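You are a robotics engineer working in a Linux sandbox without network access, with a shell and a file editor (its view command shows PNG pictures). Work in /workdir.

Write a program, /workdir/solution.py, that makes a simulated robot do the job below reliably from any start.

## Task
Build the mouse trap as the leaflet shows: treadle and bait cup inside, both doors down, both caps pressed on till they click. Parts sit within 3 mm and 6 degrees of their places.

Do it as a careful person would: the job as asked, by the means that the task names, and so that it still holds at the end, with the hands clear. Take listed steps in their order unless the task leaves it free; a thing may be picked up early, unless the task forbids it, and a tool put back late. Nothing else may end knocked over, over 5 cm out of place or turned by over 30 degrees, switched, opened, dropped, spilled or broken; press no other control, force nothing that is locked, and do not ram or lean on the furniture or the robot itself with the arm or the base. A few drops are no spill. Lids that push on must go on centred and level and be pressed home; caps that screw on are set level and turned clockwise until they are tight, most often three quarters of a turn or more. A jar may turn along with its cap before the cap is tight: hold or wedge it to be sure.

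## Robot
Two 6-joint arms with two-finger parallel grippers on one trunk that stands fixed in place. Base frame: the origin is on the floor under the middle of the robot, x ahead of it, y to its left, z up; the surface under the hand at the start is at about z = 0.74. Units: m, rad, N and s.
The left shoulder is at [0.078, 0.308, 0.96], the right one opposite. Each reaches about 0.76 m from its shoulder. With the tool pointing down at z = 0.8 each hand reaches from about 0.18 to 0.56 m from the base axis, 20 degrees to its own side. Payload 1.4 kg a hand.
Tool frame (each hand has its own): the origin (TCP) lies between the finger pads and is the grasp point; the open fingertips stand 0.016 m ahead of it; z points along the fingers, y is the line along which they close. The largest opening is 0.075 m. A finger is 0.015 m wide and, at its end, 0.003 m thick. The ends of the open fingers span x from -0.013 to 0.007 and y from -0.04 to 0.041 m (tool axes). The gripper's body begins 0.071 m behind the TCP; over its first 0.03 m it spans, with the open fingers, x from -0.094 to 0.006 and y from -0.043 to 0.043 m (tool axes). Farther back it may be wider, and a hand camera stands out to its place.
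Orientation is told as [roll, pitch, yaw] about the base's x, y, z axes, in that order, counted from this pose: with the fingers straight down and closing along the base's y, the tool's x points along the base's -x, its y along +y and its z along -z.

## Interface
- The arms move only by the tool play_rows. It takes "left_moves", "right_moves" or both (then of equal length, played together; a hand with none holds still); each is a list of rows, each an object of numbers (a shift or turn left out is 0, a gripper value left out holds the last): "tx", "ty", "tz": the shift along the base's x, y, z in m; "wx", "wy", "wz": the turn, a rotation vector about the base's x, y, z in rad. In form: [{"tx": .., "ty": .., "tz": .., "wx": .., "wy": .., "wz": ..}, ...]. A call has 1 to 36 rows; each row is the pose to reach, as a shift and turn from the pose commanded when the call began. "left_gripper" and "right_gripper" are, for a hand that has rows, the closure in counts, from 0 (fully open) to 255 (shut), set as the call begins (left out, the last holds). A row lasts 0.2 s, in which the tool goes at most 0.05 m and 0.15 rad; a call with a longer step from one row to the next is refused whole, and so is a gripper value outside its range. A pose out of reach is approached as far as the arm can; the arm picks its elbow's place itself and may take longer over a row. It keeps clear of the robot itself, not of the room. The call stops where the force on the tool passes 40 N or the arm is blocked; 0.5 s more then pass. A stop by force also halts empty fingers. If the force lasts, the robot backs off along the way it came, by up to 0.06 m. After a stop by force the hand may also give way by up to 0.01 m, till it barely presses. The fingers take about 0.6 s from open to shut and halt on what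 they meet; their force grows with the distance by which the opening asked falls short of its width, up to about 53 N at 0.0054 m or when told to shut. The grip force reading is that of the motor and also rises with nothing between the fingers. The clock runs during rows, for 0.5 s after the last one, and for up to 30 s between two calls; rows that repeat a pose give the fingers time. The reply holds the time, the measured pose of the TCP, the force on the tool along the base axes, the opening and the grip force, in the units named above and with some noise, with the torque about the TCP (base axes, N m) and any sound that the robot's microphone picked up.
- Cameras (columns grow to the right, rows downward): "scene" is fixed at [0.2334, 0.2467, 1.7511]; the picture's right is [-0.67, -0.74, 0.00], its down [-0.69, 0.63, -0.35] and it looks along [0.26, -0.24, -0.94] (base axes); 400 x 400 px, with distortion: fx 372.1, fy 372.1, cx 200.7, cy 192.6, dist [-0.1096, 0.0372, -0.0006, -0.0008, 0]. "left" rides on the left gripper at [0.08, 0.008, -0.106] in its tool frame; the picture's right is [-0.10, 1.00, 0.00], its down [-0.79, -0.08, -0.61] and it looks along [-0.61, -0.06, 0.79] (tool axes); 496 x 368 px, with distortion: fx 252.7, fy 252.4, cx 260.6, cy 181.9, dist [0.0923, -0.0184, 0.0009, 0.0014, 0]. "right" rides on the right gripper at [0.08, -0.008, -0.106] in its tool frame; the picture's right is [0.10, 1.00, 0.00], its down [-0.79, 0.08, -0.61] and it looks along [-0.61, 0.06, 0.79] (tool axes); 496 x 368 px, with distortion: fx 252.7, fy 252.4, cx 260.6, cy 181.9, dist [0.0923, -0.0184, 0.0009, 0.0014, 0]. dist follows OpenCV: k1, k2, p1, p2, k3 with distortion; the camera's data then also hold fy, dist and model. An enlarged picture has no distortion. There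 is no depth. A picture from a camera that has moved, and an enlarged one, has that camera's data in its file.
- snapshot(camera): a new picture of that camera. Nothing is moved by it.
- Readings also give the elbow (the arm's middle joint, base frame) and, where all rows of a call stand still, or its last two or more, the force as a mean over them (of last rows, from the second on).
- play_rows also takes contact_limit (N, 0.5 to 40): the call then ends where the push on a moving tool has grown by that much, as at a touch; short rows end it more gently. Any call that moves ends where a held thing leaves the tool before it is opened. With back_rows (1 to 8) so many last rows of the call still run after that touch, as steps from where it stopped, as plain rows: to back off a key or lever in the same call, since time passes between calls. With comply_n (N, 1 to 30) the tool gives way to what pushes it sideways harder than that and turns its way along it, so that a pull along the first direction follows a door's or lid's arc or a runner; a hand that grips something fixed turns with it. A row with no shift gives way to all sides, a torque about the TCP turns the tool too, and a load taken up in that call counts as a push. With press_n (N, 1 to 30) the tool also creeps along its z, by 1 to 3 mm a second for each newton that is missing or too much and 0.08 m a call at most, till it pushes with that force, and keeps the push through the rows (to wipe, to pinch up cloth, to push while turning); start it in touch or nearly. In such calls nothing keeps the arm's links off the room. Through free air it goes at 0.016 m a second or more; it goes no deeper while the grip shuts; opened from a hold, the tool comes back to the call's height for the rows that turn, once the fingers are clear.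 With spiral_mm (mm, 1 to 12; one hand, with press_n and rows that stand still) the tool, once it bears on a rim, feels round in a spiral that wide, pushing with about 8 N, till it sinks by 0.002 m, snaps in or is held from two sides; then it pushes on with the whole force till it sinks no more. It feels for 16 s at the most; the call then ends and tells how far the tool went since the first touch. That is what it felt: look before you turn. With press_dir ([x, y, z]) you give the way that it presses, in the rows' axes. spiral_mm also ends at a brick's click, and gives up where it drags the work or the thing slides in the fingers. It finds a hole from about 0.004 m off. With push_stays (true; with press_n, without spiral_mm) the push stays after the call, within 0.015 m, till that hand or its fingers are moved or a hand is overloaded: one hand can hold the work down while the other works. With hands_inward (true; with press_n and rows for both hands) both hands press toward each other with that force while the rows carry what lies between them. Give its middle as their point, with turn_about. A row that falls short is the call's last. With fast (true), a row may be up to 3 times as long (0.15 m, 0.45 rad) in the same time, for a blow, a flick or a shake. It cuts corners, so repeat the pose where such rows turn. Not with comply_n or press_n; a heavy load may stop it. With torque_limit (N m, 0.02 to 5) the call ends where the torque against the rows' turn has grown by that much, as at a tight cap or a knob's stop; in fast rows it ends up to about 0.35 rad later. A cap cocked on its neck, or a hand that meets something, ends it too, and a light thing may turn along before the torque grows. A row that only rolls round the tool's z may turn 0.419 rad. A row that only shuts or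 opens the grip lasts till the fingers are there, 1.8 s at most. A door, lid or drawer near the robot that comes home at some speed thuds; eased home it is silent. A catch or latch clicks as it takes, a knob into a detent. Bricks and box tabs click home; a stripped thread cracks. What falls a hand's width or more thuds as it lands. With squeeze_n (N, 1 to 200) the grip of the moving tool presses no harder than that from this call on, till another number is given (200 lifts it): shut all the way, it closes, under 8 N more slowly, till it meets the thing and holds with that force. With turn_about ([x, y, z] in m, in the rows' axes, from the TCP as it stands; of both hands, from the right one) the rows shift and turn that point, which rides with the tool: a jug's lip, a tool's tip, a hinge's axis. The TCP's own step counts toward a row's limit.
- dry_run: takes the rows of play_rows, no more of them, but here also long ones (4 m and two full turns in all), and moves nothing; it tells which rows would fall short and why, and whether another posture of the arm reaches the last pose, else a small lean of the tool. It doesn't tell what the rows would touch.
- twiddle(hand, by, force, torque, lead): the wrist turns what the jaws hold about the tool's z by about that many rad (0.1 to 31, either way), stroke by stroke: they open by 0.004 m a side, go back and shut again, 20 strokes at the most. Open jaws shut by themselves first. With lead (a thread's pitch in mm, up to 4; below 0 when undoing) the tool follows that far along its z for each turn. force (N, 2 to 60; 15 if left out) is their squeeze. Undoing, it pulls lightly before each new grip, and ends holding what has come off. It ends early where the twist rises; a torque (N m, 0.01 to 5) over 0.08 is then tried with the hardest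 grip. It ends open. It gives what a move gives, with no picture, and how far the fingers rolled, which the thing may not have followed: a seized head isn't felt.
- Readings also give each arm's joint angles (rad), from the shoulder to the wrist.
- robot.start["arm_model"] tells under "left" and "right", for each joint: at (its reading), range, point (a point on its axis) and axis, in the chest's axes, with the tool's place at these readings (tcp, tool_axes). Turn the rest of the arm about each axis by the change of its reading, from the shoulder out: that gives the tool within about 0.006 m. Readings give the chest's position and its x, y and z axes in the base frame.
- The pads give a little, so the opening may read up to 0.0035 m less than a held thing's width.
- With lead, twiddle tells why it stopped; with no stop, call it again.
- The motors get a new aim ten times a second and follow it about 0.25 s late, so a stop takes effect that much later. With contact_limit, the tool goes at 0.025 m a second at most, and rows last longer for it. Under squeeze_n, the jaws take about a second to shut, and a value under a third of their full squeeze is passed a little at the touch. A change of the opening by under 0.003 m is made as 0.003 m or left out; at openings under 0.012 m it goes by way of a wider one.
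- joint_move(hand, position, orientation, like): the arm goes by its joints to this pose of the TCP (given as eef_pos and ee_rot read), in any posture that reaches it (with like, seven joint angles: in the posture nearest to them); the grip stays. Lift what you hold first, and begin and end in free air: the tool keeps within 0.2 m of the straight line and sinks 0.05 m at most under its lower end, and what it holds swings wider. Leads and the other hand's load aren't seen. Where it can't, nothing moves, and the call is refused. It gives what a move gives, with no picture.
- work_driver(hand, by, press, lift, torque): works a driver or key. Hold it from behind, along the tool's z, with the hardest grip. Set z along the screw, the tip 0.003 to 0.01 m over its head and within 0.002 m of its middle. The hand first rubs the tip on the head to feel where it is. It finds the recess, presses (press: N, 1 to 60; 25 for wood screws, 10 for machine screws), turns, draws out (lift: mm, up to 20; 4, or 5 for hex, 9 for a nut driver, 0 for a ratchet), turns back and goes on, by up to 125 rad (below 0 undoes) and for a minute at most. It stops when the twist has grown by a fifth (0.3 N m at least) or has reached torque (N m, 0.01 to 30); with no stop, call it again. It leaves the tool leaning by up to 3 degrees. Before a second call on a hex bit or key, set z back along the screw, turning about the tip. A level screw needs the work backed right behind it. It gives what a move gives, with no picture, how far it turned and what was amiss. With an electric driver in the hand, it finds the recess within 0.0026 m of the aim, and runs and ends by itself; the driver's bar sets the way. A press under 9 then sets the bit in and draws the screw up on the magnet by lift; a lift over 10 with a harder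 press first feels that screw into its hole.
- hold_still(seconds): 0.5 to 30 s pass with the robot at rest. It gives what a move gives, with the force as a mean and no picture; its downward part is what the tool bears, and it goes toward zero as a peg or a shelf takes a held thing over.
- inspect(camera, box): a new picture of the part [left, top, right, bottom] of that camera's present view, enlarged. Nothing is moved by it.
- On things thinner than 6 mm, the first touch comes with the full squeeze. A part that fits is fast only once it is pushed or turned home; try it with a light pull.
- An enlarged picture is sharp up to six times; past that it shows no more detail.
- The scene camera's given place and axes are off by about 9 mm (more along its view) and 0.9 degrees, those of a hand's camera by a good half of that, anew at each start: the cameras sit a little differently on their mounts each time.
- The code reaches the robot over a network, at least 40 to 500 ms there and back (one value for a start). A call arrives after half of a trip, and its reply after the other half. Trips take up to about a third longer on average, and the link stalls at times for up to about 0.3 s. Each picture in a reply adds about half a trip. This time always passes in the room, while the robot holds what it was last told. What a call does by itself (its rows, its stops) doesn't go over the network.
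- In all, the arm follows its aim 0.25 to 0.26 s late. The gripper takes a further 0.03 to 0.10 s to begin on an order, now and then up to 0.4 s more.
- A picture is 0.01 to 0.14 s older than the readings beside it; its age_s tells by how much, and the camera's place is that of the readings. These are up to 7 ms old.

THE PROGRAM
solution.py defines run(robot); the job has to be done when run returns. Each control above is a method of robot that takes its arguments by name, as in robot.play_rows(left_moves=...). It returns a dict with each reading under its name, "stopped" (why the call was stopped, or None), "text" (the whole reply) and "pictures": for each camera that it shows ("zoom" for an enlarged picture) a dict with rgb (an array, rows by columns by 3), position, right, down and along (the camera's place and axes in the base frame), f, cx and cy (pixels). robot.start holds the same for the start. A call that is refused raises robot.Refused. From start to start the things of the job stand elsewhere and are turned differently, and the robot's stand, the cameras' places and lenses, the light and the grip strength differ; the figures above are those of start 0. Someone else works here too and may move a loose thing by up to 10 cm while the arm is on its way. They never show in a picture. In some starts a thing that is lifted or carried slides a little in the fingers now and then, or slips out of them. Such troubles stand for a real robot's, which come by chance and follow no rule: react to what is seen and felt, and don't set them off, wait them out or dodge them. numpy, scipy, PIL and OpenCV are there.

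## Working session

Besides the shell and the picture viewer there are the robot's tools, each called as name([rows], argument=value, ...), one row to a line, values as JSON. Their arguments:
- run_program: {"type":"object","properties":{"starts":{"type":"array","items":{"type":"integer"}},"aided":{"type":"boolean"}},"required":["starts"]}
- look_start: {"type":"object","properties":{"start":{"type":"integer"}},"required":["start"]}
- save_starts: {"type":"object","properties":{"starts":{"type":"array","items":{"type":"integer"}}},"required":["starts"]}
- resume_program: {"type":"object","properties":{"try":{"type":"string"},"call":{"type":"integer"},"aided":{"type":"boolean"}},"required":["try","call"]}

Start 0 reads:
time: 0.0
left_eef_pos: [0.2874, 0.4205, 1.0091]
left_ee_rot: [0.011, 0.0, 0.003]
left_ft_force: [-1.3, 0.0, 0.4]
left_wrist_torque: [-0.01, 0.02, -0.01]
left_width: 0.075
left_finger_force: 0.0
left_joint angles: [-0.414, 0.096, 0.0, 1.609, 1.431, 1.58, -0.41]
left_elbow: [0.101, 0.3179, 1.2231]
right_eef_pos: [0.295, -0.158, 0.9826]
right_ee_rot: [0.005, -0.004, 0.001]
right_ft_force: [-0.3, 0.6, 0.3]
right_wrist_torque: [-0.02, 0.03, -0.01]
right_width: 0.075
right_finger_force: 0.0
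right_joint angles: [0.469, 0.15, 0.0, 1.655, 1.332, 1.567, 0.468]
right_elbow: [0.113, -0.2731, 1.221]
chest position: [0.0, -0.0, 0.9602]
chest axes: [[1.0, 0.0, 0.0], [0.0, 1.0, 0.0], [0.0, 0.0, 1.0]]
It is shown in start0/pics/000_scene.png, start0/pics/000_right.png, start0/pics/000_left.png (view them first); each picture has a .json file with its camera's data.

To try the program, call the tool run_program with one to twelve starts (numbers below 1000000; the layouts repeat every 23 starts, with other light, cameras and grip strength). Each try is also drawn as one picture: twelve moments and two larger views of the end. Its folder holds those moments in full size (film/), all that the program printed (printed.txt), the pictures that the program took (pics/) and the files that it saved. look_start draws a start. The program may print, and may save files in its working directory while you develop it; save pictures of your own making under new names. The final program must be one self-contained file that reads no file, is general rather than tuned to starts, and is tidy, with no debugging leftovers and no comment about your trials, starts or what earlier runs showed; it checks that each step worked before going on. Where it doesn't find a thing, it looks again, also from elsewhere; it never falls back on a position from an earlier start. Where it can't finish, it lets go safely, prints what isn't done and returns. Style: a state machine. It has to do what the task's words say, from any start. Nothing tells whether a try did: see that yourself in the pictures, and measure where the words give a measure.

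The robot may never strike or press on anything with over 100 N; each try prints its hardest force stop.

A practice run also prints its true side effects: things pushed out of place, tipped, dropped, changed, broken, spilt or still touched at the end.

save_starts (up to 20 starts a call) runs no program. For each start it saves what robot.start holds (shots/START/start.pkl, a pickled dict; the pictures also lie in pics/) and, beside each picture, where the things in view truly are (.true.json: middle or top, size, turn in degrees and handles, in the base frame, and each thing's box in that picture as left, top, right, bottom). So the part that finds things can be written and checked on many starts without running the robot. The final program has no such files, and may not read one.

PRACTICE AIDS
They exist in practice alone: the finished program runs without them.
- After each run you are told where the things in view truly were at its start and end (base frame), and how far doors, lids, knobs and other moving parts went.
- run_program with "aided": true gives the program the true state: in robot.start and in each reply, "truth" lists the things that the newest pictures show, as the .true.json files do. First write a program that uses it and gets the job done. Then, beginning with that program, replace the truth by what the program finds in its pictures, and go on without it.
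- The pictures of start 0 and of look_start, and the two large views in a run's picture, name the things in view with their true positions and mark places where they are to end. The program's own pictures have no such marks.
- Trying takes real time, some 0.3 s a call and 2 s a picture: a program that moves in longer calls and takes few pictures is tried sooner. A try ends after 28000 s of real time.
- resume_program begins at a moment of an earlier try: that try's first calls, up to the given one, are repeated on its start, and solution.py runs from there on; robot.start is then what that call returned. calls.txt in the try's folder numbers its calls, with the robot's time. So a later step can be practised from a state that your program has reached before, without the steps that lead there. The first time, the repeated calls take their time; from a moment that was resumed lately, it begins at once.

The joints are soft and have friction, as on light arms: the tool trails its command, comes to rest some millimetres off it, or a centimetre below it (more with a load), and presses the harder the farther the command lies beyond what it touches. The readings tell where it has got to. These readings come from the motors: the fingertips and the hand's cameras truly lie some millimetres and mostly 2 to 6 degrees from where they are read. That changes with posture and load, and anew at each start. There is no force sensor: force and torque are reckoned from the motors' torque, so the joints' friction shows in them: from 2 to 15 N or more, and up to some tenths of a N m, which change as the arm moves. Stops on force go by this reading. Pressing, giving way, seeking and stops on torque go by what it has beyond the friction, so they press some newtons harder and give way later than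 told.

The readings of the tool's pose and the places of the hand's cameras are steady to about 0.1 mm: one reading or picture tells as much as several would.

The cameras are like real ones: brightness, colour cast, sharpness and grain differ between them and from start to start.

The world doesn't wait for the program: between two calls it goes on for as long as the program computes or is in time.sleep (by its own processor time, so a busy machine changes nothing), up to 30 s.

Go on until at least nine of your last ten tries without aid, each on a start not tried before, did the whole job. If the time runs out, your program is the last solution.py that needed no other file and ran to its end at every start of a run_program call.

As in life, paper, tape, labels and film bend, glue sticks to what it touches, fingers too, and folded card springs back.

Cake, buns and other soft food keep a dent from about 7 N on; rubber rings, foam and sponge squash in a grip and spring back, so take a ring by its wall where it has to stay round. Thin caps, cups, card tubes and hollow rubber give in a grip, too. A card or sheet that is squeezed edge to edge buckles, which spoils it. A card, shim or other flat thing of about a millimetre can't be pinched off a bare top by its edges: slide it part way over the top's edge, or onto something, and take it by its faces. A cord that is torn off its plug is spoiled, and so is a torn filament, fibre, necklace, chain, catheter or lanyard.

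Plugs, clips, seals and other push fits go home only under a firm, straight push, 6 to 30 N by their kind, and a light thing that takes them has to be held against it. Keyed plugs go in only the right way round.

```bash
cd /workdir; ls -laR . | head -50; for f in start0/pics/*.json; do echo $f; cat $f; echo; done; nproc; free -g; python3 -V
```

```text
.:
total 16
drwxr-xr-x  4 agent agent 4096 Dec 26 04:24 .
drwxr-xr-x 22 root  root  4096 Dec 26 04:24 ..
drwxr-xr-x  2 agent agent 4096 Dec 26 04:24 pics
drwxr-xr-x  3 agent agent 4096 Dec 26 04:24 start0

./pics:
total 8
drwxr-xr-x 2 agent agent 4096 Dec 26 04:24 .
drwxr-xr-x 4 agent agent 4096 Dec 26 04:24 ..

./start0:
total 12
drwxr-xr-x 3 agent agent 4096 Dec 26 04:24 .
drwxr-xr-x 4 agent agent 4096 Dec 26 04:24 ..
drwxr-xr-x 2 agent agent 4096 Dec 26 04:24 pics

./start0/pics:
total 708
drwxr-xr-x 2 agent agent   4096 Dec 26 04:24 .
drwxr-xr-x 3 agent agent   4096 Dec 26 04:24 ..
-rw-r--r-- 1 agent agent    277 Jan  1  1970 000_left.json
-rw-r--r-- 1 agent agent 241434 Jan  1  1970 000_left.png
-rw-r--r-- 1 agent agent    276 Jan  1  1970 000_right.json
-rw-r--r-- 1 agent agent 214407 Jan  1  1970 000_right.png
-rw-r--r-- 1 agent agent    279 Jan  1  1970 000_scene.json
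-rw-r--r-- 1 agent agent 243204 Jan  1  1970 000_scene.png
start0/pics/000_left.json
{"position": [0.2077, 0.4262, 1.1158], "right": [0.0932, 0.9956, 0.0099], "down": [0.7867, -0.0797, 0.6122], "along": [0.6103, -0.0493, -0.7906], "f": 252.7, "cx": 260.6, "cy": 181.9, "fy": 252.4, "dist": [0.0923, -0.0184, 0.0009, 0.0014, 0], "model": "radial", "age_s": 0.049}
start0/pics/000_right.json
{"position": [0.2148, -0.1661, 1.089], "right": [-0.0989, 0.9951, 0.0055], "down": [0.7847, 0.0746, 0.6154], "along": [0.6119, 0.0651, -0.7882], "f": 252.7, "cx": 260.6, "cy": 181.9, "fy": 252.4, "dist": [0.0923, -0.0184, 0.0009, 0.0014, 0], "model": "radial", "age_s": 0.041}
start0/pics/000_scene.json
{"position": [0.2334, 0.2467, 1.7511], "right": [-0.6729, -0.7398, 0.0], "down": [-0.6921, 0.6295, -0.3531], "along": [0.2612, -0.2376, -0.9356], "f": 372.1, "cx": 200.7, "cy": 192.6, "fy": 372.1, "dist": [-0.1096, 0.0372, -0.0006, -0.0008, 0], "model": "radial", "age_s": 0.094}
2
               total        used        free      shared  buff/cache   available
Mem:               3           0           3           0           0           3
Swap:              0           0           0
Python 3.13.15
```

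View /workdir/start0/pics/000_scene.png

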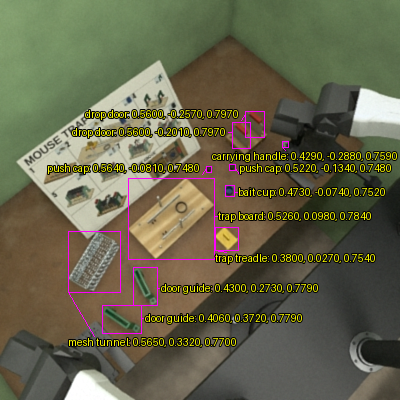

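View /workdir/start0/pics/000_right.png

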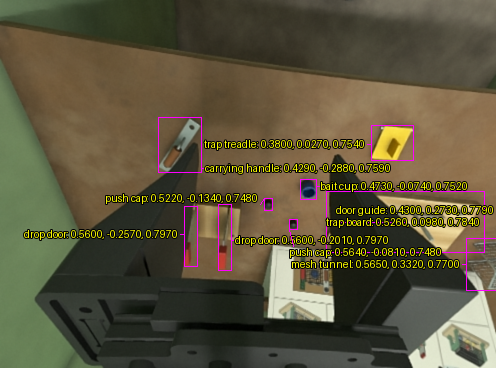

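View /workdir/start0/pics/000_left.png

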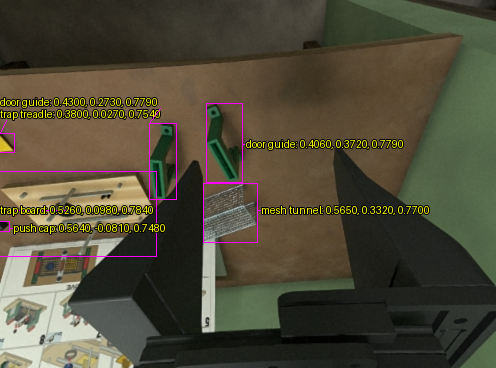

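save_starts(starts=[0,1,2,3,4,5,6,7,8,9,10,11])

```text
shots/0: start.pkl, pics/000_scene.true.json, pics/000_right.true.json, pics/000_left.true.json
shots/1: start.pkl, pics/000_scene.true.json, pics/000_right.true.json, pics/000_left.true.json
shots/2: start.pkl, pics/000_scene.true.json, pics/000_right.true.json, pics/000_left.true.json
shots/3: start.pkl, pics/000_scene.true.json, pics/000_right.true.json, pics/000_left.true.json
shots/4: start.pkl, pics/000_scene.true.json, pics/000_right.true.json, pics/000_left.true.json
shots/5: start.pkl, pics/000_scene.true.json, pics/000_right.true.json, pics/000_left.true.json
shots/6: start.pkl, pics/000_scene.true.json, pics/000_right.true.json, pics/000_left.true.json
shots/7: start.pkl, pics/000_scene.true.json, pics/000_right.true.json, pics/000_left.true.json
shots/8: start.pkl, pics/000_scene.true.json, pics/000_right.true.json, pics/000_left.true.json
shots/9: start.pkl, pics/000_scene.true.json, pics/000_right.true.json, pics/000_left.true.json
shots/10: start.pkl, pics/000_scene.true.json, pics/000_right.true.json, pics/000_left.true.json
shots/11: start.pkl, pics/000_scene.true.json, pics/000_right.true.json, pics/000_left.true.json
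```

```bash
cd /workdir; ls -R shots/0; cat shots/0/pics/000_scene.true.json; python3 -c "
import pickle
d=pickle.load(open('shots/0/start.pkl','rb'))
for k,v in d.items():
    if k=='pictures':
        for c,p in v.items(): print(c,{a:(b.shape if a=='rgb' else b) for a,b in p.items()})
    else: print(k,v)
"; pip list 2>/dev/null
```

```text
shots/0:
pics
start.pkl

shots/0/pics:
000_left.json
000_left.png
000_left.true.json
000_right.json
000_right.png
000_right.true.json
000_scene.json
000_scene.png
000_scene.true.json
{"time_s": 0.0, "things": [{"name": "trap board", "centre": [0.526, 0.098, 0.784], "size": [0.22, 0.116, 0.088], "yaw": -89.0, "tilt": 0, "foot_top_z": [0.74, 0.827], "box": [128, 178, 214, 259]}, {"name": "trap treadle", "centre": [0.38, 0.027, 0.754], "size": [0.052, 0.044, 0.028], "yaw": 2.0, "tilt": 0, "foot_top_z": [0.74, 0.768], "box": [215, 227, 238, 250]}, {"name": "bait cup", "centre": [0.473, -0.074, 0.752], "size": [0.024, 0.024, 0.024], "yaw": -75.0, "tilt": 0, "foot_top_z": [0.74, 0.764], "box": [225, 185, 234, 196]}, {"name": "mesh tunnel", "centre": [0.565, 0.332, 0.77], "size": [0.14, 0.056, 0.06], "yaw": -70.0, "tilt": 0, "foot_top_z": [0.74, 0.8], "box": [68, 231, 120, 292]}, {"name": "carrying handle", "centre": [0.429, -0.288, 0.759], "size": [0.018, 0.106, 0.039], "yaw": -121.0, "tilt": 0, "foot_top_z": [0.74, 0.778], "box": [282, 141, 288, 147]}, {"name": "door guide", "centre": [0.406, 0.372, 0.779], "size": [0.016, 0.104, 0.078], "yaw": -74.0, "tilt": 0, "foot_top_z": [0.74, 0.818], "box": [102, 305, 141, 333]}, {"name": "drop door", "centre": [0.56, -0.201, 0.797], "size": [0.012, 0.062, 0.102], "yaw": -90.0, "tilt": 1, "foot_top_z": [0.746, 0.848], "box": [232, 122, 250, 148]}, {"name": "door guide", "centre": [0.43, 0.273, 0.779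], "size": [0.016, 0.104, 0.078], "yaw": -104.0, "tilt": 0, "foot_top_z": [0.74, 0.818], "box": [133, 267, 157, 305]}, {"name": "drop door", "centre": [0.56, -0.257, 0.797], "size": [0.012, 0.062, 0.102], "yaw": -90.0, "tilt": 1, "foot_top_z": [0.746, 0.848], "box": [245, 111, 264, 137]}, {"name": "push cap", "centre": [0.522, -0.134, 0.748], "size": [0.015, 0.015, 0.016], "yaw": 14.0, "tilt": 0, "foot_top_z": [0.74, 0.756], "box": [229, 164, 235, 170]}, {"name": "push cap", "centre": [0.564, -0.081, 0.748], "size": [0.015, 0.015, 0.016], "yaw": 81.0, "tilt": 0, "foot_top_z": [0.74, 0.756], "box": [206, 166, 211, 172]}]}stopped None
text time: 0.0
left_eef_pos: [0.2874, 0.4205, 1.0091]
left_ee_rot: [0.011, 0.0, 0.003]
left_ft_force: [-1.3, 0.0, 0.4]
left_wrist_torque: [-0.01, 0.02, -0.01]
left_width: 0.075
left_finger_force: 0.0
left_joint angles: [-0.414, 0.096, 0.0, 1.609, 1.431, 1.58, -0.41]
left_elbow: [0.101, 0.3179, 1.2231]
right_eef_pos: [0.295, -0.158, 0.9826]
right_ee_rot: [0.005, -0.004, 0.001]
right_ft_force: [-0.3, 0.6, 0.3]
right_wrist_torque: [-0.02, 0.03, -0.01]
right_width: 0.075
right_finger_force: 0.0
right_joint angles: [0.469, 0.15, 0.0, 1.655, 1.332, 1.567, 0.468]
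right_elbow: [0.113, -0.2731, 1.221]
chest position: [0.0, -0.0, 0.9602]
chest axes: [[1.0, 0.0, 0.0], [0.0, 1.0, 0.0], [0.0, 0.0, 1.0]]
time 0.0
left_eef_pos [0.2874, 0.4205, 1.0091]
left_ee_rot [0.011, 0.0, 0.003]
left_ft_force [-1.3, 0.0, 0.4]
left_wrist_torque [-0.01, 0.02, -0.01]
left_width 0.075
left_finger_force 0.0
left_joint angles [-0.414, 0.096, 0.0, 1.609, 1.431, 1.58, -0.41]
left_elbow [0.101, 0.3179, 1.2231]
right_eef_pos [0.295, -0.158, 0.9826]
right_ee_rot [0.005, -0.004, 0.001]
right_ft_force [-0.3, 0.6, 0.3]
right_wrist_torque [-0.02, 0.03, -0.01]
right_width 0.075
right_finger_force 0.0
right_joint angles [0.469, 0.15, 0.0, 1.655, 1.332, 1.567, 0.468]
right_elbow [0.113, -0.2731, 1.221]
chest position [0.0, -0.0, 0.9602]
chest axes [[1.0, 0.0, 0.0], [0.0, 1.0, 0.0], [0.0, 0.0, 1.0]]
scene {'position': array([0.2334, 0.2467, 1.7511]), 'right': array([-0.6729, -0.7398,  0.    ]), 'down': array([-0.6921,  0.6295, -0.3531]), 'along': array([ 0.2612, -0.2376, -0.9356]), 'f': 372.1, 'cx': 200.7, 'cy': 192.6, 'fy': 372.1, 'dist': array([-0.1096,  0.0372, -0.0006, -0.0008,  0.    ]), 'model': 'radial', 'age_s': 0.094, 'rgb': (400, 400, 3)}
right {'position': array([ 0.2148, -0.1661,  1.089 ]), 'right': array([-0.0989,  0.9951,  0.0055]), 'down': array([0.7847, 0.0746, 0.6154]), 'along': array([ 0.6119,  0.0651, -0.7882]), 'f': 252.7, 'cx': 260.6, 'cy': 181.9, 'fy': 252.4, 'dist': array([ 0.0923, -0.0184,  0.0009,  0.0014,  0.    ]), 'model': 'radial', 'age_s': 0.041, 'rgb': (368, 496, 3)}
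left {'position': array([0.2077, 0.4262, 1.1158]), 'right': array([0.0932, 0.9956, 0.0099]), 'down': array([ 0.7867, -0.0797,  0.6122]), 'along': array([ 0.6103, -0.0493, -0.7906]), 'f': 252.7, 'cx': 260.6, 'cy': 181.9, 'fy': 252.4, 'dist': array([ 0.0923, -0.0184,  0.0009,  0.0014,  0.    ]), 'model': 'radial', 'age_s': 0.049, 'rgb': (368, 496, 3)}
arm_model {'left': {'at': [-0.41364, 0.09529, 0.0, 1.60989, 1.43169, 1.57987, -0.40998], 'range': [[-2.58309, 3.01942], [-1.53589, 2.05949], [0.0, 0.0], [0.03491, 3.05433], [-1.53589, 1.53589], [0.03491, 3.10669], [-2.05949, 2.05949]], 'point': [[0.06, 0.3, -0.0409], [0.0783, 0.308, 0.0], [0.0783, 0.308, 0.0], [0.1013, 0.3181, 0.2628], [0.331, 0.4189, 0.2895], [0.3675, 0.435, 0.2157], [0.3313, 0.4195, 0.1802]], 'axis': [[0.0, 0.0, -1.0], [-0.402, 0.9157, 0.0], [0.0, 0.0, 0.0], [-0.402, 0.9157, 0.0], [-0.402, 0.9157, 0.0], [0.9157, 0.402, 0.0048], [-0.0008, -0.0102, 0.9999]], 'slides': [False, False, False, False, False, False, False], 'tcp': [0.2874, 0.4206, 0.0491], 'tool_axes': [[-1.0, -0.0036, -0.0008], [-0.0037, 0.9999, 0.0102], [0.0008, 0.0102, -0.9999]]}, 'right': {'at': [0.46949, 0.1494, 0.0, 1.65387, 1.33256, 1.56696, 0.46845], 'range': [[-2.58309, 3.01942], [-1.53589, 2.05949], [0.0, 0.0], [0.03491, 3.05433], [-1.53589, 1.53589], [0.03491, 3.10669], [-2.05949, 2.05949]], 'point': [[0.06, -0.3, -0.0409], [0.0778, -0.2909, 0.0], [0.0778, -0.2909, 0.0], [0.1129, -0.2731, 0.2611], [0.3378, -0.159, 0.263], [0.3734, -0.141, 0.1892], [0.3383, -0.1586, 0.1537]], 'axis': [[0.0, 0.0, 1.0], [-0.4525, 0.8918, 0.0], [0.0, 0.0, 0.0], [-0.4525, 0.8918, 0.0], [-0.4525, 0.8918, 0.0], [-0.8917, -0.4525, -0.0058], [0.0034, 0.0061, -1.0]], 'slides': [False, False, False, False, False, False, False], 'tcp': [0.2948, -0.1579, 0.0226], 'tool_axes':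 [[-1.0, -0.0012, -0.0034], [-0.0012, 1.0, 0.0061], [0.0034, 0.0061, -1.0]]}}
```

save_starts(starts=[12,13,14,15,16,17,18,19,20,21,22])

```text
shots/12: start.pkl, pics/000_scene.true.json, pics/000_right.true.json, pics/000_left.true.json
shots/13: start.pkl, pics/000_scene.true.json, pics/000_right.true.json, pics/000_left.true.json
shots/14: start.pkl, pics/000_scene.true.json, pics/000_right.true.json, pics/000_left.true.json
shots/15: start.pkl, pics/000_scene.true.json, pics/000_right.true.json, pics/000_left.true.json
shots/16: start.pkl, pics/000_scene.true.json, pics/000_right.true.json, pics/000_left.true.json
shots/17: start.pkl, pics/000_scene.true.json, pics/000_right.true.json, pics/000_left.true.json
shots/18: start.pkl, pics/000_scene.true.json, pics/000_right.true.json, pics/000_left.true.json
shots/19: start.pkl, pics/000_scene.true.json, pics/000_right.true.json, pics/000_left.true.json
shots/20: start.pkl, pics/000_scene.true.json, pics/000_right.true.json, pics/000_left.true.json
shots/21: start.pkl, pics/000_scene.true.json, pics/000_right.true.json, pics/000_left.true.json
shots/22: start.pkl, pics/000_scene.true.json, pics/000_right.true.json, pics/000_left.true.json
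```

```bash
cd /workdir; python3 -c "
import pickle, numpy as np, cv2, json
ims=[]
for s in range(23):
    d=pickle.load(open(f'shots/{s}/start.pkl','rb'))
    ims.append(d['scene']['rgb'] if 'scene' in d else d['pictures']['scene']['rgb'])
ims.append(ims[0]*0)
for k in range(2):
    rows=[np.hstack(ims[k*12+i*4:k*12+i*4+4]) for i in range(3)]
    cv2.imwrite(f'/tmp/m{k}.png',np.vstack(rows)[:,:,::-1])
print(list(d.keys()))
for s in range(23):
    t=json.load(open(f'shots/{s}/pics/000_scene.true.json'))['things']
    print(s,' | '.join(f\"{a['name'].split()[-1][:5]} {a['centre'][0]:.3f} {a['centre'][1]:.3f} {a['yaw']:.0f}\" for a in t))
"; python3 -c "import numpy, scipy, cv2, PIL; print(numpy.__version__, scipy.__version__, cv2.__version__)"; python3 -m pip list 2>/dev/null; which gcc g++ cc
```

```text
['stopped', 'text', 'time', 'left_eef_pos', 'left_ee_rot', 'left_ft_force', 'left_wrist_torque', 'left_width', 'left_finger_force', 'left_joint angles', 'left_elbow', 'right_eef_pos', 'right_ee_rot', 'right_ft_force', 'right_wrist_torque', 'right_width', 'right_finger_force', 'right_joint angles', 'right_elbow', 'chest position', 'chest axes', 'pictures', 'arm_model']
0 board 0.526 0.098 -89 | tread 0.380 0.027 2 | cup 0.473 -0.074 -75 | tunne 0.565 0.332 -70 | handl 0.429 -0.288 -121 | guide 0.406 0.372 -74 | door 0.560 -0.201 -90 | guide 0.430 0.273 -104 | door 0.560 -0.257 -90 | cap 0.522 -0.134 14 | cap 0.564 -0.081 81
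1 board 0.510 0.072 82 | tread 0.628 0.241 59 | cup 0.503 0.384 97 | tunne 0.597 0.373 109 | handl 0.374 -0.022 -36 | guide 0.390 0.364 -103 | door 0.560 -0.251 -90 | guide 0.426 0.259 -94 | door 0.560 -0.307 -90 | cap 0.494 -0.170 -111 | cap 0.433 -0.180 -10
2 board 0.494 0.038 -93 | tread 0.370 0.007 54 | cup 0.347 0.084 -115 | tunne 0.585 0.397 -88 | handl 0.404 -0.149 -122 | guide 0.371 0.378 -121 | door 0.560 -0.201 -90 | guide 0.397 0.210 -74 | door 0.560 -0.257 -90 | cap 0.498 -0.298 -141 | cap 0.315 -0.056 45
3 board 0.565 0.140 91 | tread 0.508 -0.081 -98 | cup 0.375 0.313 7 | tunne 0.516 0.342 -6 | handl 0.323 -0.150 126 | guide 0.347 0.404 -54 | door 0.510 -0.201 -90 | guide 0.330 0.254 -96 | door 0.510 -0.257 -90 | cap 0.444 -0.117 127 | cap 0.333 -0.039 -16
4 board 0.436 -0.109 84 | tread 0.411 0.100 48 | cup 0.427 0.211 170 | tunne 0.749 0.229 153 | handl 0.711 -0.396 26 | guide 0.499 0.306 -113 | door 0.560 -0.351 -90 | guide 0.534 0.121 -113 | door 0.560 -0.407 -90 | cap 0.440 -0.256 -60 | cap 0.356 -0.304 -29
5 board 0.538 0.047 -73 | tread 0.362 0.144 46 | cup 0.406 0.232 33 | tunne 0.502 0.316 121 | handl 0.404 -0.016 24 | guide 0.430 0.464 -93 | door 0.510 -0.201 -90 | guide 0.322 0.245 -97 | door 0.510 -0.257 -90 | cap 0.367 0.062 164 | cap 0.400 -0.238 30
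6 board 0.540 0.148 -90 | tread 0.518 -0.016 1 | cup 0.631 0.004 -174 | tunne 0.499 0.311 -177 | handl 0.417 0.133 42 | guide 0.459 0.428 -68 | door 0.560 -0.151 -90 | guide 0.412 0.368 -92 | door 0.560 -0.207 -90 | cap 0.469 -0.160 98 | cap 0.469 -0.093 -116
7 board 0.459 -0.323 -139 | tread 0.553 -0.010 115 | cup 0.338 -0.181 -12 | tunne 0.581 -0.147 41 | handl 0.367 -0.122 57 | guide 0.721 0.032 -115 | door 0.289 -0.432 -135 | guide 0.502 -0.093 -171 | door 0.250 -0.472 -135 | cap 0.343 -0.296 -132 | cap 0.316 -0.266 45 | leafl 0.669 -0.379 -132
8 board 0.527 0.133 61 | tread 0.724 0.422 36 | cup 0.456 -0.153 -99 | tunne 0.587 0.348 20 | handl 0.376 -0.153 156 | guide 0.508 0.499 -89 | door 0.560 -0.151 -90 | guide 0.489 0.435 -99 | door 0.560 -0.207 -90 | cap 0.374 -0.042 64 | cap 0.350 0.151 -128
9 board 0.548 0.205 10 | tread 0.614 0.398 153 | cup 0.337 0.112 -25 | tunne 0.601 0.511 179 | handl 0.456 -0.014 -151 | guide 0.459 0.488 -56 | door 0.560 -0.151 -90 | guide 0.437 0.363 -78 | door 0.560 -0.207 -90 | cap 0.403 0.211 -107 | cap 0.434 -0.225 -37
10 board 0.422 -0.182 20 | tread 0.295 -0.086 25 | cup 0.491 -0.011 -111 | tunne 0.603 -0.071 -6 | handl 0.426 -0.362 139 | guide 0.653 0.074 -149 | door 0.254 -0.397 -135 | guide 0.536 0.071 -117 | door 0.214 -0.436 -135 | cap 0.175 -0.270 -105 | cap 0.254 -0.140 -11 | leafl 0.632 -0.344 -135
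11 board 0.520 0.208 62 | tread 0.341 0.200 102 | cup 0.340 -0.031 -172 | tunne 0.651 0.483 -169 | handl 0.490 -0.016 146 | guide 0.428 0.447 -68 | door 0.560 -0.151 -90 | guide 0.427 0.363 -90 | door 0.560 -0.207 -90 | cap 0.465 -0.100 65 | cap 0.348 0.102 -53
12 board 0.524 0.052 -55 | tread 0.388 0.216 -175 | cup 0.546 0.243 165 | tunne 0.610 0.345 -84 | handl 0.729 -0.218 54 | guide 0.466 0.423 -123 | door 0.560 -0.201 -90 | guide 0.385 0.296 -108 | door 0.560 -0.257 -90 | cap 0.428 -0.228 137 | cap 0.514 -0.117 -66
13 board 0.523 0.127 117 | tread 0.424 -0.118 -6 | cup 0.369 0.182 9 | tunne 0.624 0.384 74 | handl 0.364 -0.239 44 | guide 0.484 0.380 -84 | door 0.510 -0.201 -90 | guide 0.353 0.326 -101 | door 0.510 -0.257 -90 | cap 0.423 -0.055 -7 | cap 0.593 -0.111 66
14 board 0.534 0.135 -84 | tread 0.370 0.096 -73 | cup 0.551 0.333 126 | tunne 0.590 0.446 -102 | handl 0.409 -0.161 49 | guide 0.400 0.427 -111 | door 0.560 -0.151 -90 | guide 0.441 0.307 -86 | door 0.560 -0.207 -90 | cap 0.441 -0.009 -20 | cap 0.446 -0.252 52
15 board 0.452 0.211 109 | tread 0.333 -0.009 153 | cup 0.313 0.422 -18 | tunne 0.395 0.539 152 | handl 0.325 -0.239 -163 | guide 0.407 0.421 -74 | door 0.460 -0.151 -90 | guide 0.364 0.372 -94 | door 0.460 -0.207 -90 | cap 0.246 0.251 -43 | cap 0.229 0.159 -22 | leafl 0.694 0.150 -90
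16 board 0.517 0.141 99 | tread 0.397 0.082 -169 | cup 0.390 0.183 -120 | tunne 0.579 0.412 12 | handl 0.639 0.019 11 | guide 0.465 0.511 -99 | door 0.560 -0.151 -90 | guide 0.417 0.361 -126 | door 0.560 -0.207 -90 | cap 0.438 -0.040 95 | cap 0.339 0.066 -132
17 board 0.539 0.027 -98 | tread 0.349 0.052 -75 | cup 0.532 0.185 -177 | tunne 0.584 0.308 -115 | handl 0.443 -0.299 -169 | guide 0.455 0.354 -79 | door 0.560 -0.251 -90 | guide 0.438 0.271 -98 | door 0.560 -0.307 -90 | cap 0.409 0.143 -79 | cap 0.494 -0.363 61
18 board 0.576 -0.160 58 | tread 0.449 -0.041 -75 | cup 0.408 -0.392 106 | tunne 0.738 -0.033 101 | handl 0.312 -0.279 46 | guide 0.611 0.054 -117 | door 0.289 -0.432 -135 | guide 0.520 0.008 -168 | door 0.250 -0.472 -135 | cap 0.398 -0.316 49 | cap 0.431 -0.152 124 | leafl 0.660 -0.377 -134
19 board 0.482 0.179 56 | tread 0.433 0.563 -155 | cup 0.359 -0.030 -1 | tunne 0.630 0.448 71 | handl 0.554 -0.037 55 | guide 0.507 0.472 -92 | door 0.560 -0.151 -90 | guide 0.406 0.394 -89 | door 0.560 -0.207 -90 | cap 0.627 0.114 45 | cap 0.417 0.004 149
20 board 0.496 0.094 -71 | tread 0.372 0.262 -99 | cup 0.488 0.275 -83 | tunne 0.582 0.338 -81 | handl 0.494 -0.316 -31 | guide 0.548 0.508 -83 | door 0.560 -0.151 -90 | guide 0.434 0.419 -119 | door 0.560 -0.207 -90 | cap 0.378 0.153 -129 | cap 0.530 -0.105 134
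21 board 0.546 0.154 1 | tread 0.574 0.287 13 | cup 0.394 0.002 142 | tunne 0.592 0.405 96 | handl 0.458 -0.149 28 | guide 0.440 0.315 -81 | door 0.560 -0.251 -90 | guide 0.472 0.258 -85 | door 0.560 -0.307 -90 | cap 0.622 -0.079 -101 | cap 0.440 -0.018 -8
22 board 0.502 0.118 101 | tread 0.374 -0.030 40 | cup 0.614 0.340 -179 | tunne 0.602 0.439 -50 | handl 0.537 -0.329 -58 | guide 0.395 0.490 -70 | door 0.560 -0.151 -90 | guide 0.394 0.318 -112 | door 0.560 -0.207 -90 | cap 0.372 0.260 6 | cap 0.433 -0.110 -176
2.3.5 1.16.1 4.12.0which: no gcc in (/usr/local/sbin:/usr/local/bin:/usr/sbin:/usr/bin:/sbin:/bin)
which: no g++ in (/usr/local/sbin:/usr/local/bin:/usr/sbin:/usr/bin:/sbin:/bin)
which: no cc in (/usr/local/sbin:/usr/local/bin:/usr/sbin:/usr/bin:/sbin:/bin)
```

View /tmp/m0.png

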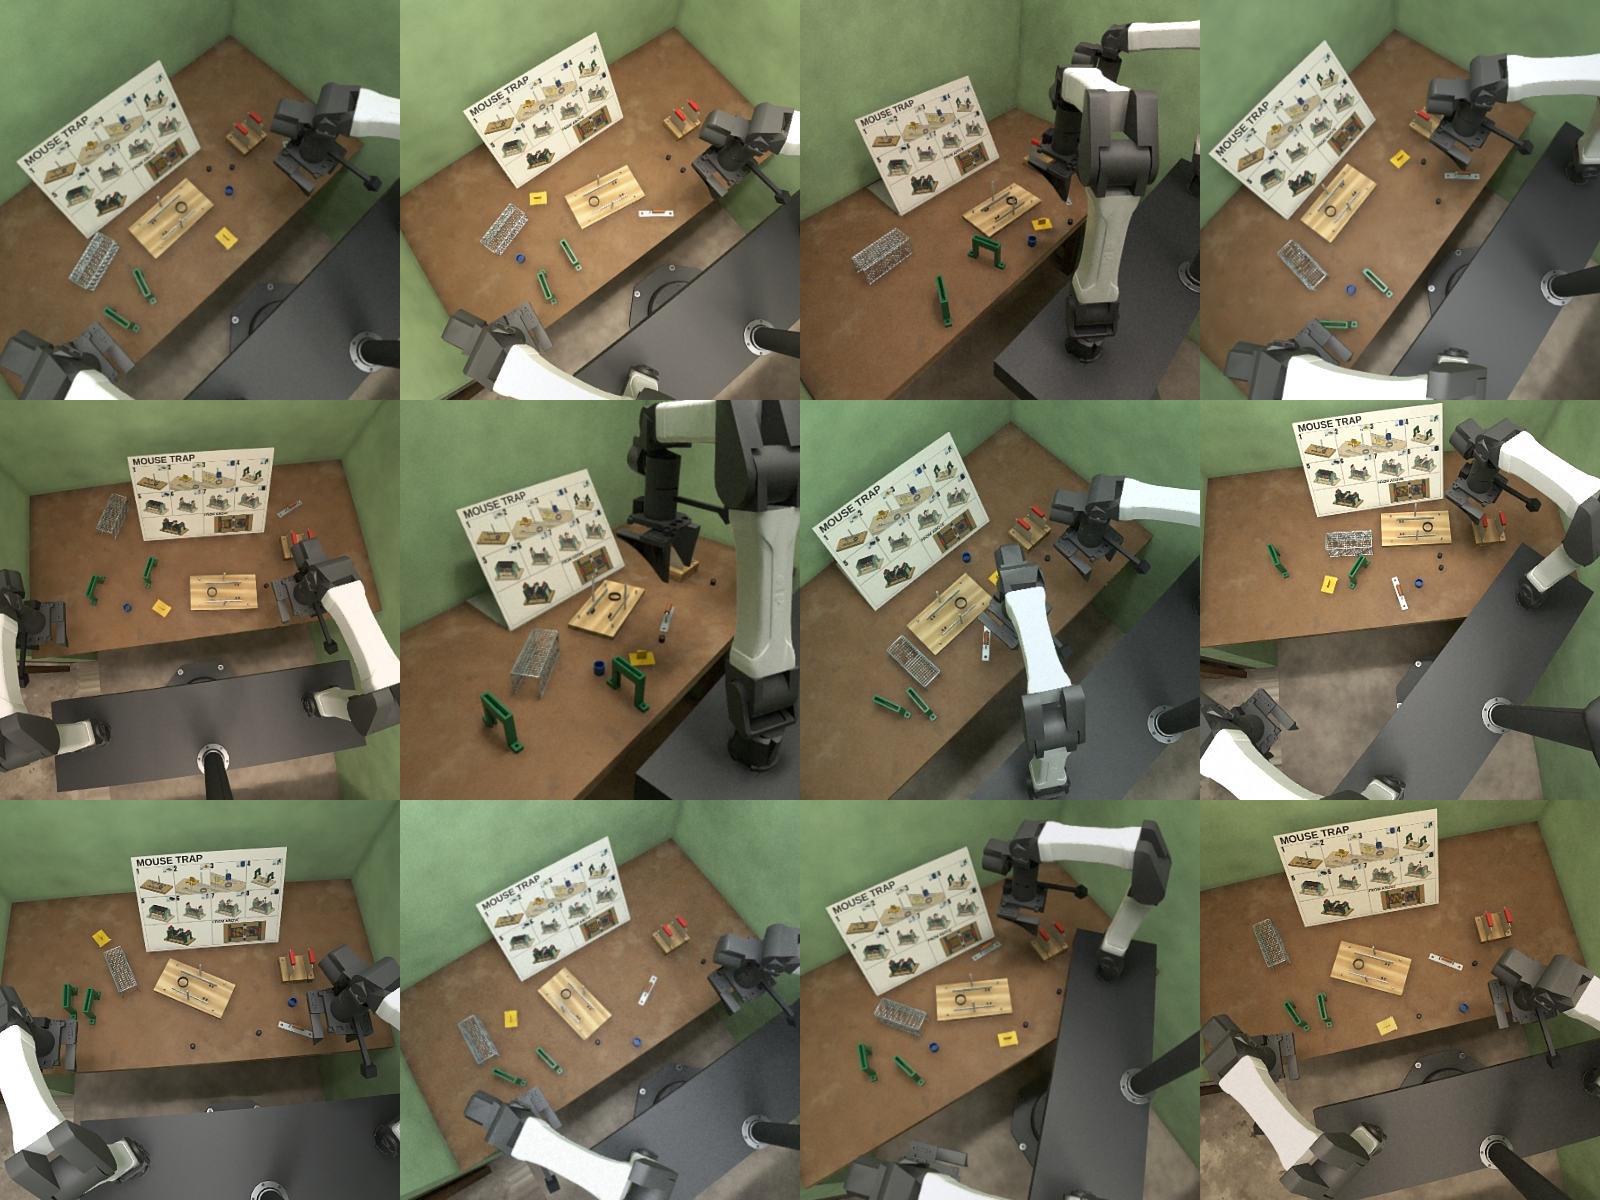

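View /tmp/m1.png

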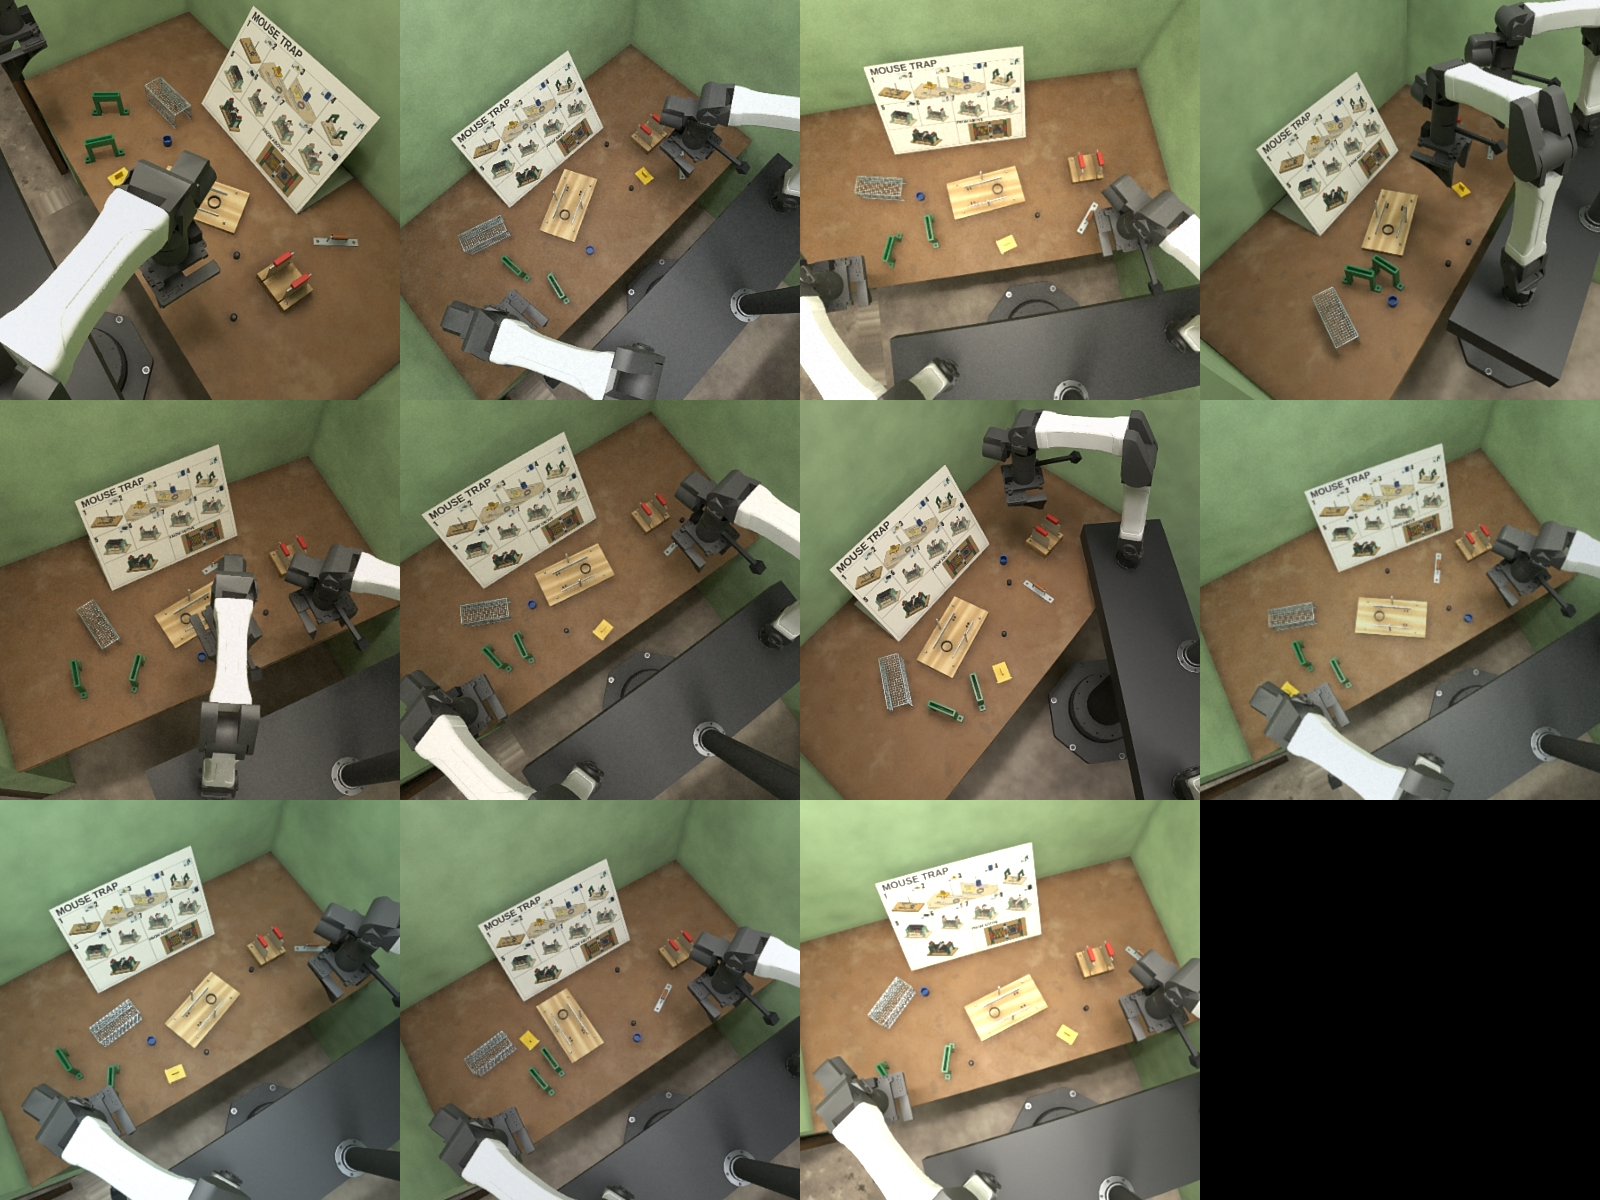

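```bash
cd /workdir; cat > solution.py <<'EOF'
import numpy as np, cv2, pickle
def run(robot):
    print([m for m in dir(robot) if not m.startswith('_')])
    def z(box,name,cam='scene'):
        r=robot.inspect(camera=cam,box=box)
        p=r['pictures']['zoom']
        print(name,{k:(v.shape if k=='rgb' else v) for k,v in p.items()}, list(r.keys()), r['text'])
        cv2.imwrite(name+'.png',p['rgb'][:,:,::-1])
    z([120,40,290,160],'leaf')
    for i,x in enumerate([125,175,225]):
        for j,y in enumerate([45,90]):
            z([x,y,x+66,y+66],f'leaf{i}{j}')
    z([150,150,240,240],'board')
    z([70,120,170,220],'tunnel')
    z([50,170,120,240],'guides')
    z([260,130,330,200],'doors')
    z([260,200,330,270],'handle')
EOF
```

```text
(no output)
```

run_program(starts=[8], aided=true)

```text
start 8: the program ran to its end; ended at 1 s after 12 calls; force stops 0; side effects: none; picture: runs/003_start8/film.png
truly, at the start (base frame, m): trap board middle [0.527, 0.133, 0.784], turned 61.0 degrees; trap treadle middle [0.724, 0.422, 0.754], turned 36.0 degrees; bait cup middle [0.456, -0.153, 0.752], turned -99.0 degrees; mesh tunnel middle [0.587, 0.348, 0.77], turned 20.0 degrees; carrying handle middle [0.376, -0.153, 0.759], turned 156.0 degrees; door guide middle [0.508, 0.499, 0.779], turned -89.0 degrees; drop door middle [0.56, -0.151, 0.797], turned -90.0 degrees; door guide middle [0.489, 0.435, 0.779], turned -99.0 degrees; drop door middle [0.56, -0.207, 0.797], turned -90.0 degrees; push cap middle [0.374, -0.042, 0.748], turned 64.0 degrees; push cap middle [0.35, 0.151, 0.748], turned -128.0 degrees
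truly, at the end (base frame, m): trap board middle [0.527, 0.133, 0.784], turned 61.0 degrees; trap treadle middle [0.724, 0.422, 0.754], turned 36.0 degrees; bait cup middle [0.456, -0.153, 0.752], turned -99.0 degrees; mesh tunnel middle [0.587, 0.348, 0.77], turned 20.0 degrees; carrying handle middle [0.376, -0.153, 0.759], turned 156.0 degrees; door guide middle [0.508, 0.499, 0.779], turned -89.0 degrees; drop door middle [0.56, -0.151, 0.797], turned -90.0 degrees; door guide middle [0.489, 0.435, 0.779], turned -99.0 degrees; drop door middle [0.56, -0.207, 0.797], turned -90.0 degrees; push cap middle [0.374, -0.042, 0.748], turned 64.0 degrees; push cap middle [0.35, 0.151, 0.748], turned -128.0 degrees
as an f, cx and cy of its own', 'truth', 'pictures'] 5.79 times; it has an f, cx and cy of its own
leaf21 {'position': array([0.1415, 0.146 , 1.7504]), 'right': array([-0.0761, -0.9971,  0.    ]), 'down': array([-0.9333,  0.0712, -0.352 ]), 'along': array([ 0.3509, -0.0268, -0.936 ]), 'f': 2134.4, 'cx': -144.0, 'cy': 617.2, 'age_s': 0.113, 'rgb': (400, 400, 3)} ['stopped', 'text', '5.93 times; it has an f, cx and cy of its own', 'truth', 'pictures'] 5.93 times; it has an f, cx and cy of its own
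board {'position': array([0.1415, 0.146 , 1.7504]), 'right': array([-0.0761, -0.9971,  0.    ]), 'down': array([-0.9333,  0.0712, -0.352 ]), 'along': array([ 0.3509, -0.0268, -0.936 ]), 'f': 1593.9, 'cx': 225.2, 'cy': 189.1, 'age_s': 0.103, 'rgb': (400, 400, 3)} ['stopped', 'text', '4.43 times; it has an f, cx and cy of its own', 'truth', 'pictures'] 4.43 times; it has an f, cx and cy of its own
tunnel {'position': array([0.1415, 0.146 , 1.7504]), 'right': array([-0.0761, -0.9971,  0.    ]), 'down': array([-0.9333,  0.0712, -0.352 ]), 'along': array([ 0.3509, -0.0268, -0.936 ]), 'f': 1408.5, 'cx': 520.1, 'cy': 290.0, 'age_s': 0.103, 'rgb': (400, 400, 3)} ['stopped', 'text', '3.91 times; it has an f, cx and cy of its own', 'truth', 'pictures'] 3.91 times; it has an f, cx and cy of its own
guides {'position': array([0.1415, 0.146 , 1.7504]), 'right': array([-0.0761, -0.9971,  0.    ]), 'down': array([-0.9333,  0.0712, -0.352 ]), 'along': array([ 0.3509, -0.0268, -0.936 ]), 'f': 1983.5, 'cx': 846.5, 'cy': 129.9, 'age_s': 0.119, 'rgb': (400, 400, 3)} ['stopped', 'text', '5.51 times; it has an f, cx and cy of its own', 'truth', 'pictures'] 5.51 times; it has an f, cx and cy of its own
doors {'position': array([0.1415, 0.146 , 1.7504]), 'right': array([-0.0761, -0.9971,  0.    ]), 'down': array([-0.9333,  0.0712, -0.352 ]), 'along': array([ 0.3509, -0.0268, -0.936 ]), 'f': 1995.8, 'cx': -329.7, 'cy': 355.5, 'age_s': 0.119, 'rgb': (400, 400, 3)} ['stopped', 'text', '5.54 times; it has an f, cx and cy of its own', 'truth', 'pictures'] 5.54 times; it has an f, cx and cy of its own
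handle {'position': array([0.1415, 0.146 , 1.7504]), 'right': array([-0.0761, -0.9971,  0.    ]), 'down': array([-0.9333,  0.0712, -0.352 ]), 'along': array([ 0.3509, -0.0268, -0.936 ]), 'f': 1988.4, 'cx': -328.5, 'cy': -38.4, 'age_s': 0.118, 'rgb': (400, 400, 3)} ['stopped', 'text', '5.52 times; it has an f, cx and cy of its own', 'truth', 'pictures'] 5.52 times; it has an f, cx and cy of its own
```

```bash
cd /workdir; ls -R runs/003_start8 | head -60; cat runs/003_start8/printed.txt | head -3 | cut -c1-600; cat runs/003_start8/calls.txt; cd runs/003_start8; python3 -c "
import cv2, numpy as np
r=lambda n: cv2.resize(cv2.imread(n+'.png'),None,fx=1.5,fy=1.5,interpolation=cv2.INTER_CUBIC)
cv2.imwrite('/tmp/a.png',np.vstack([np.hstack([r(f'leaf{i}{j}') for i in range(3)]) for j in range(2)]))
cv2.imwrite('/tmp/b.png',np.vstack([np.hstack([r(n) for n in ['board','tunnel','guides']]),np.hstack([r(n) for n in ['doors','handle','handle']])]))
"
```

```text
runs/003_start8:
board.png
calls.txt
doors.png
film
film.png
guides.png
handle.png
leaf.png
leaf00.png
leaf01.png
leaf10.png
leaf11.png
leaf20.png
leaf21.png
pics
printed.txt
solution.py
tunnel.png

runs/003_start8/film:
00_0s.png
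01_0s.png
02_0s.png
03_0s.png
04_0s.png
05_0s.png
06_1s.png
07_1s.png
08_1s.png
09_1s.png
10_1s.png
11_1s.png

runs/003_start8/pics:
000_left.json
000_left.png
000_right.json
000_right.png
000_scene.json
000_scene.png
001_zoom.json
001_zoom.png
002_zoom.json
002_zoom.png
003_zoom.json
003_zoom.png
004_zoom.json
004_zoom.png
005_zoom.json
005_zoom.png
006_zoom.json
006_zoom.png
007_zoom.json
007_zoom.png
008_zoom.json
008_zoom.png
009_zoom.json
009_zoom.png
010_zoom.json
['Refused', 'start']
leaf {'position': array([0.1415, 0.146 , 1.7504]), 'right': array([-0.0761, -0.9971,  0.    ]), 'down': array([-0.9333,  0.0712, -0.352 ]), 'along': array([ 0.3509, -0.0268, -0.936 ]), 'f': 827.0, 'cx': 189.4, 'cy': 417.1, 'age_s': 0.115, 'rgb': (400, 400, 3)} ['stopped', 'text', '2.30 times; it has an f, cx and cy of its own', 'truth', 'pictures'] 2.30 times; it has an f, cx and cy of its own
leaf00 {'position': array([0.1415, 0.146 , 1.7504]), 'right': array([-0.0761, -0.9971,  0.    ]), 'down': array([-0.9333,  0.0712, -0.352 ]), 'along': array([ 0.3509, -0.0268, -0.936 ]), 'f': 2095.2, 'cx': 453.1, 'cy': 877.0, 'age_s': 0.115, 'rgb': (400, 400, 3)} ['stopped', 'text', '5.82 times; it has an f, cx and cy of its own', 'truth', 'pictures'] 5.82 times; it has an f, cx and cy of its own
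1 0.1 s inspect
2 0.1 s inspect
3 0.2 s inspect
4 0.3 s inspect
5 0.5 s inspect
6 0.5 s inspect
7 0.7 s inspect
8 0.7 s inspect
9 0.8 s inspect
10 1.0 s inspect
11 1.1 s inspect
12 1.2 s inspect
```

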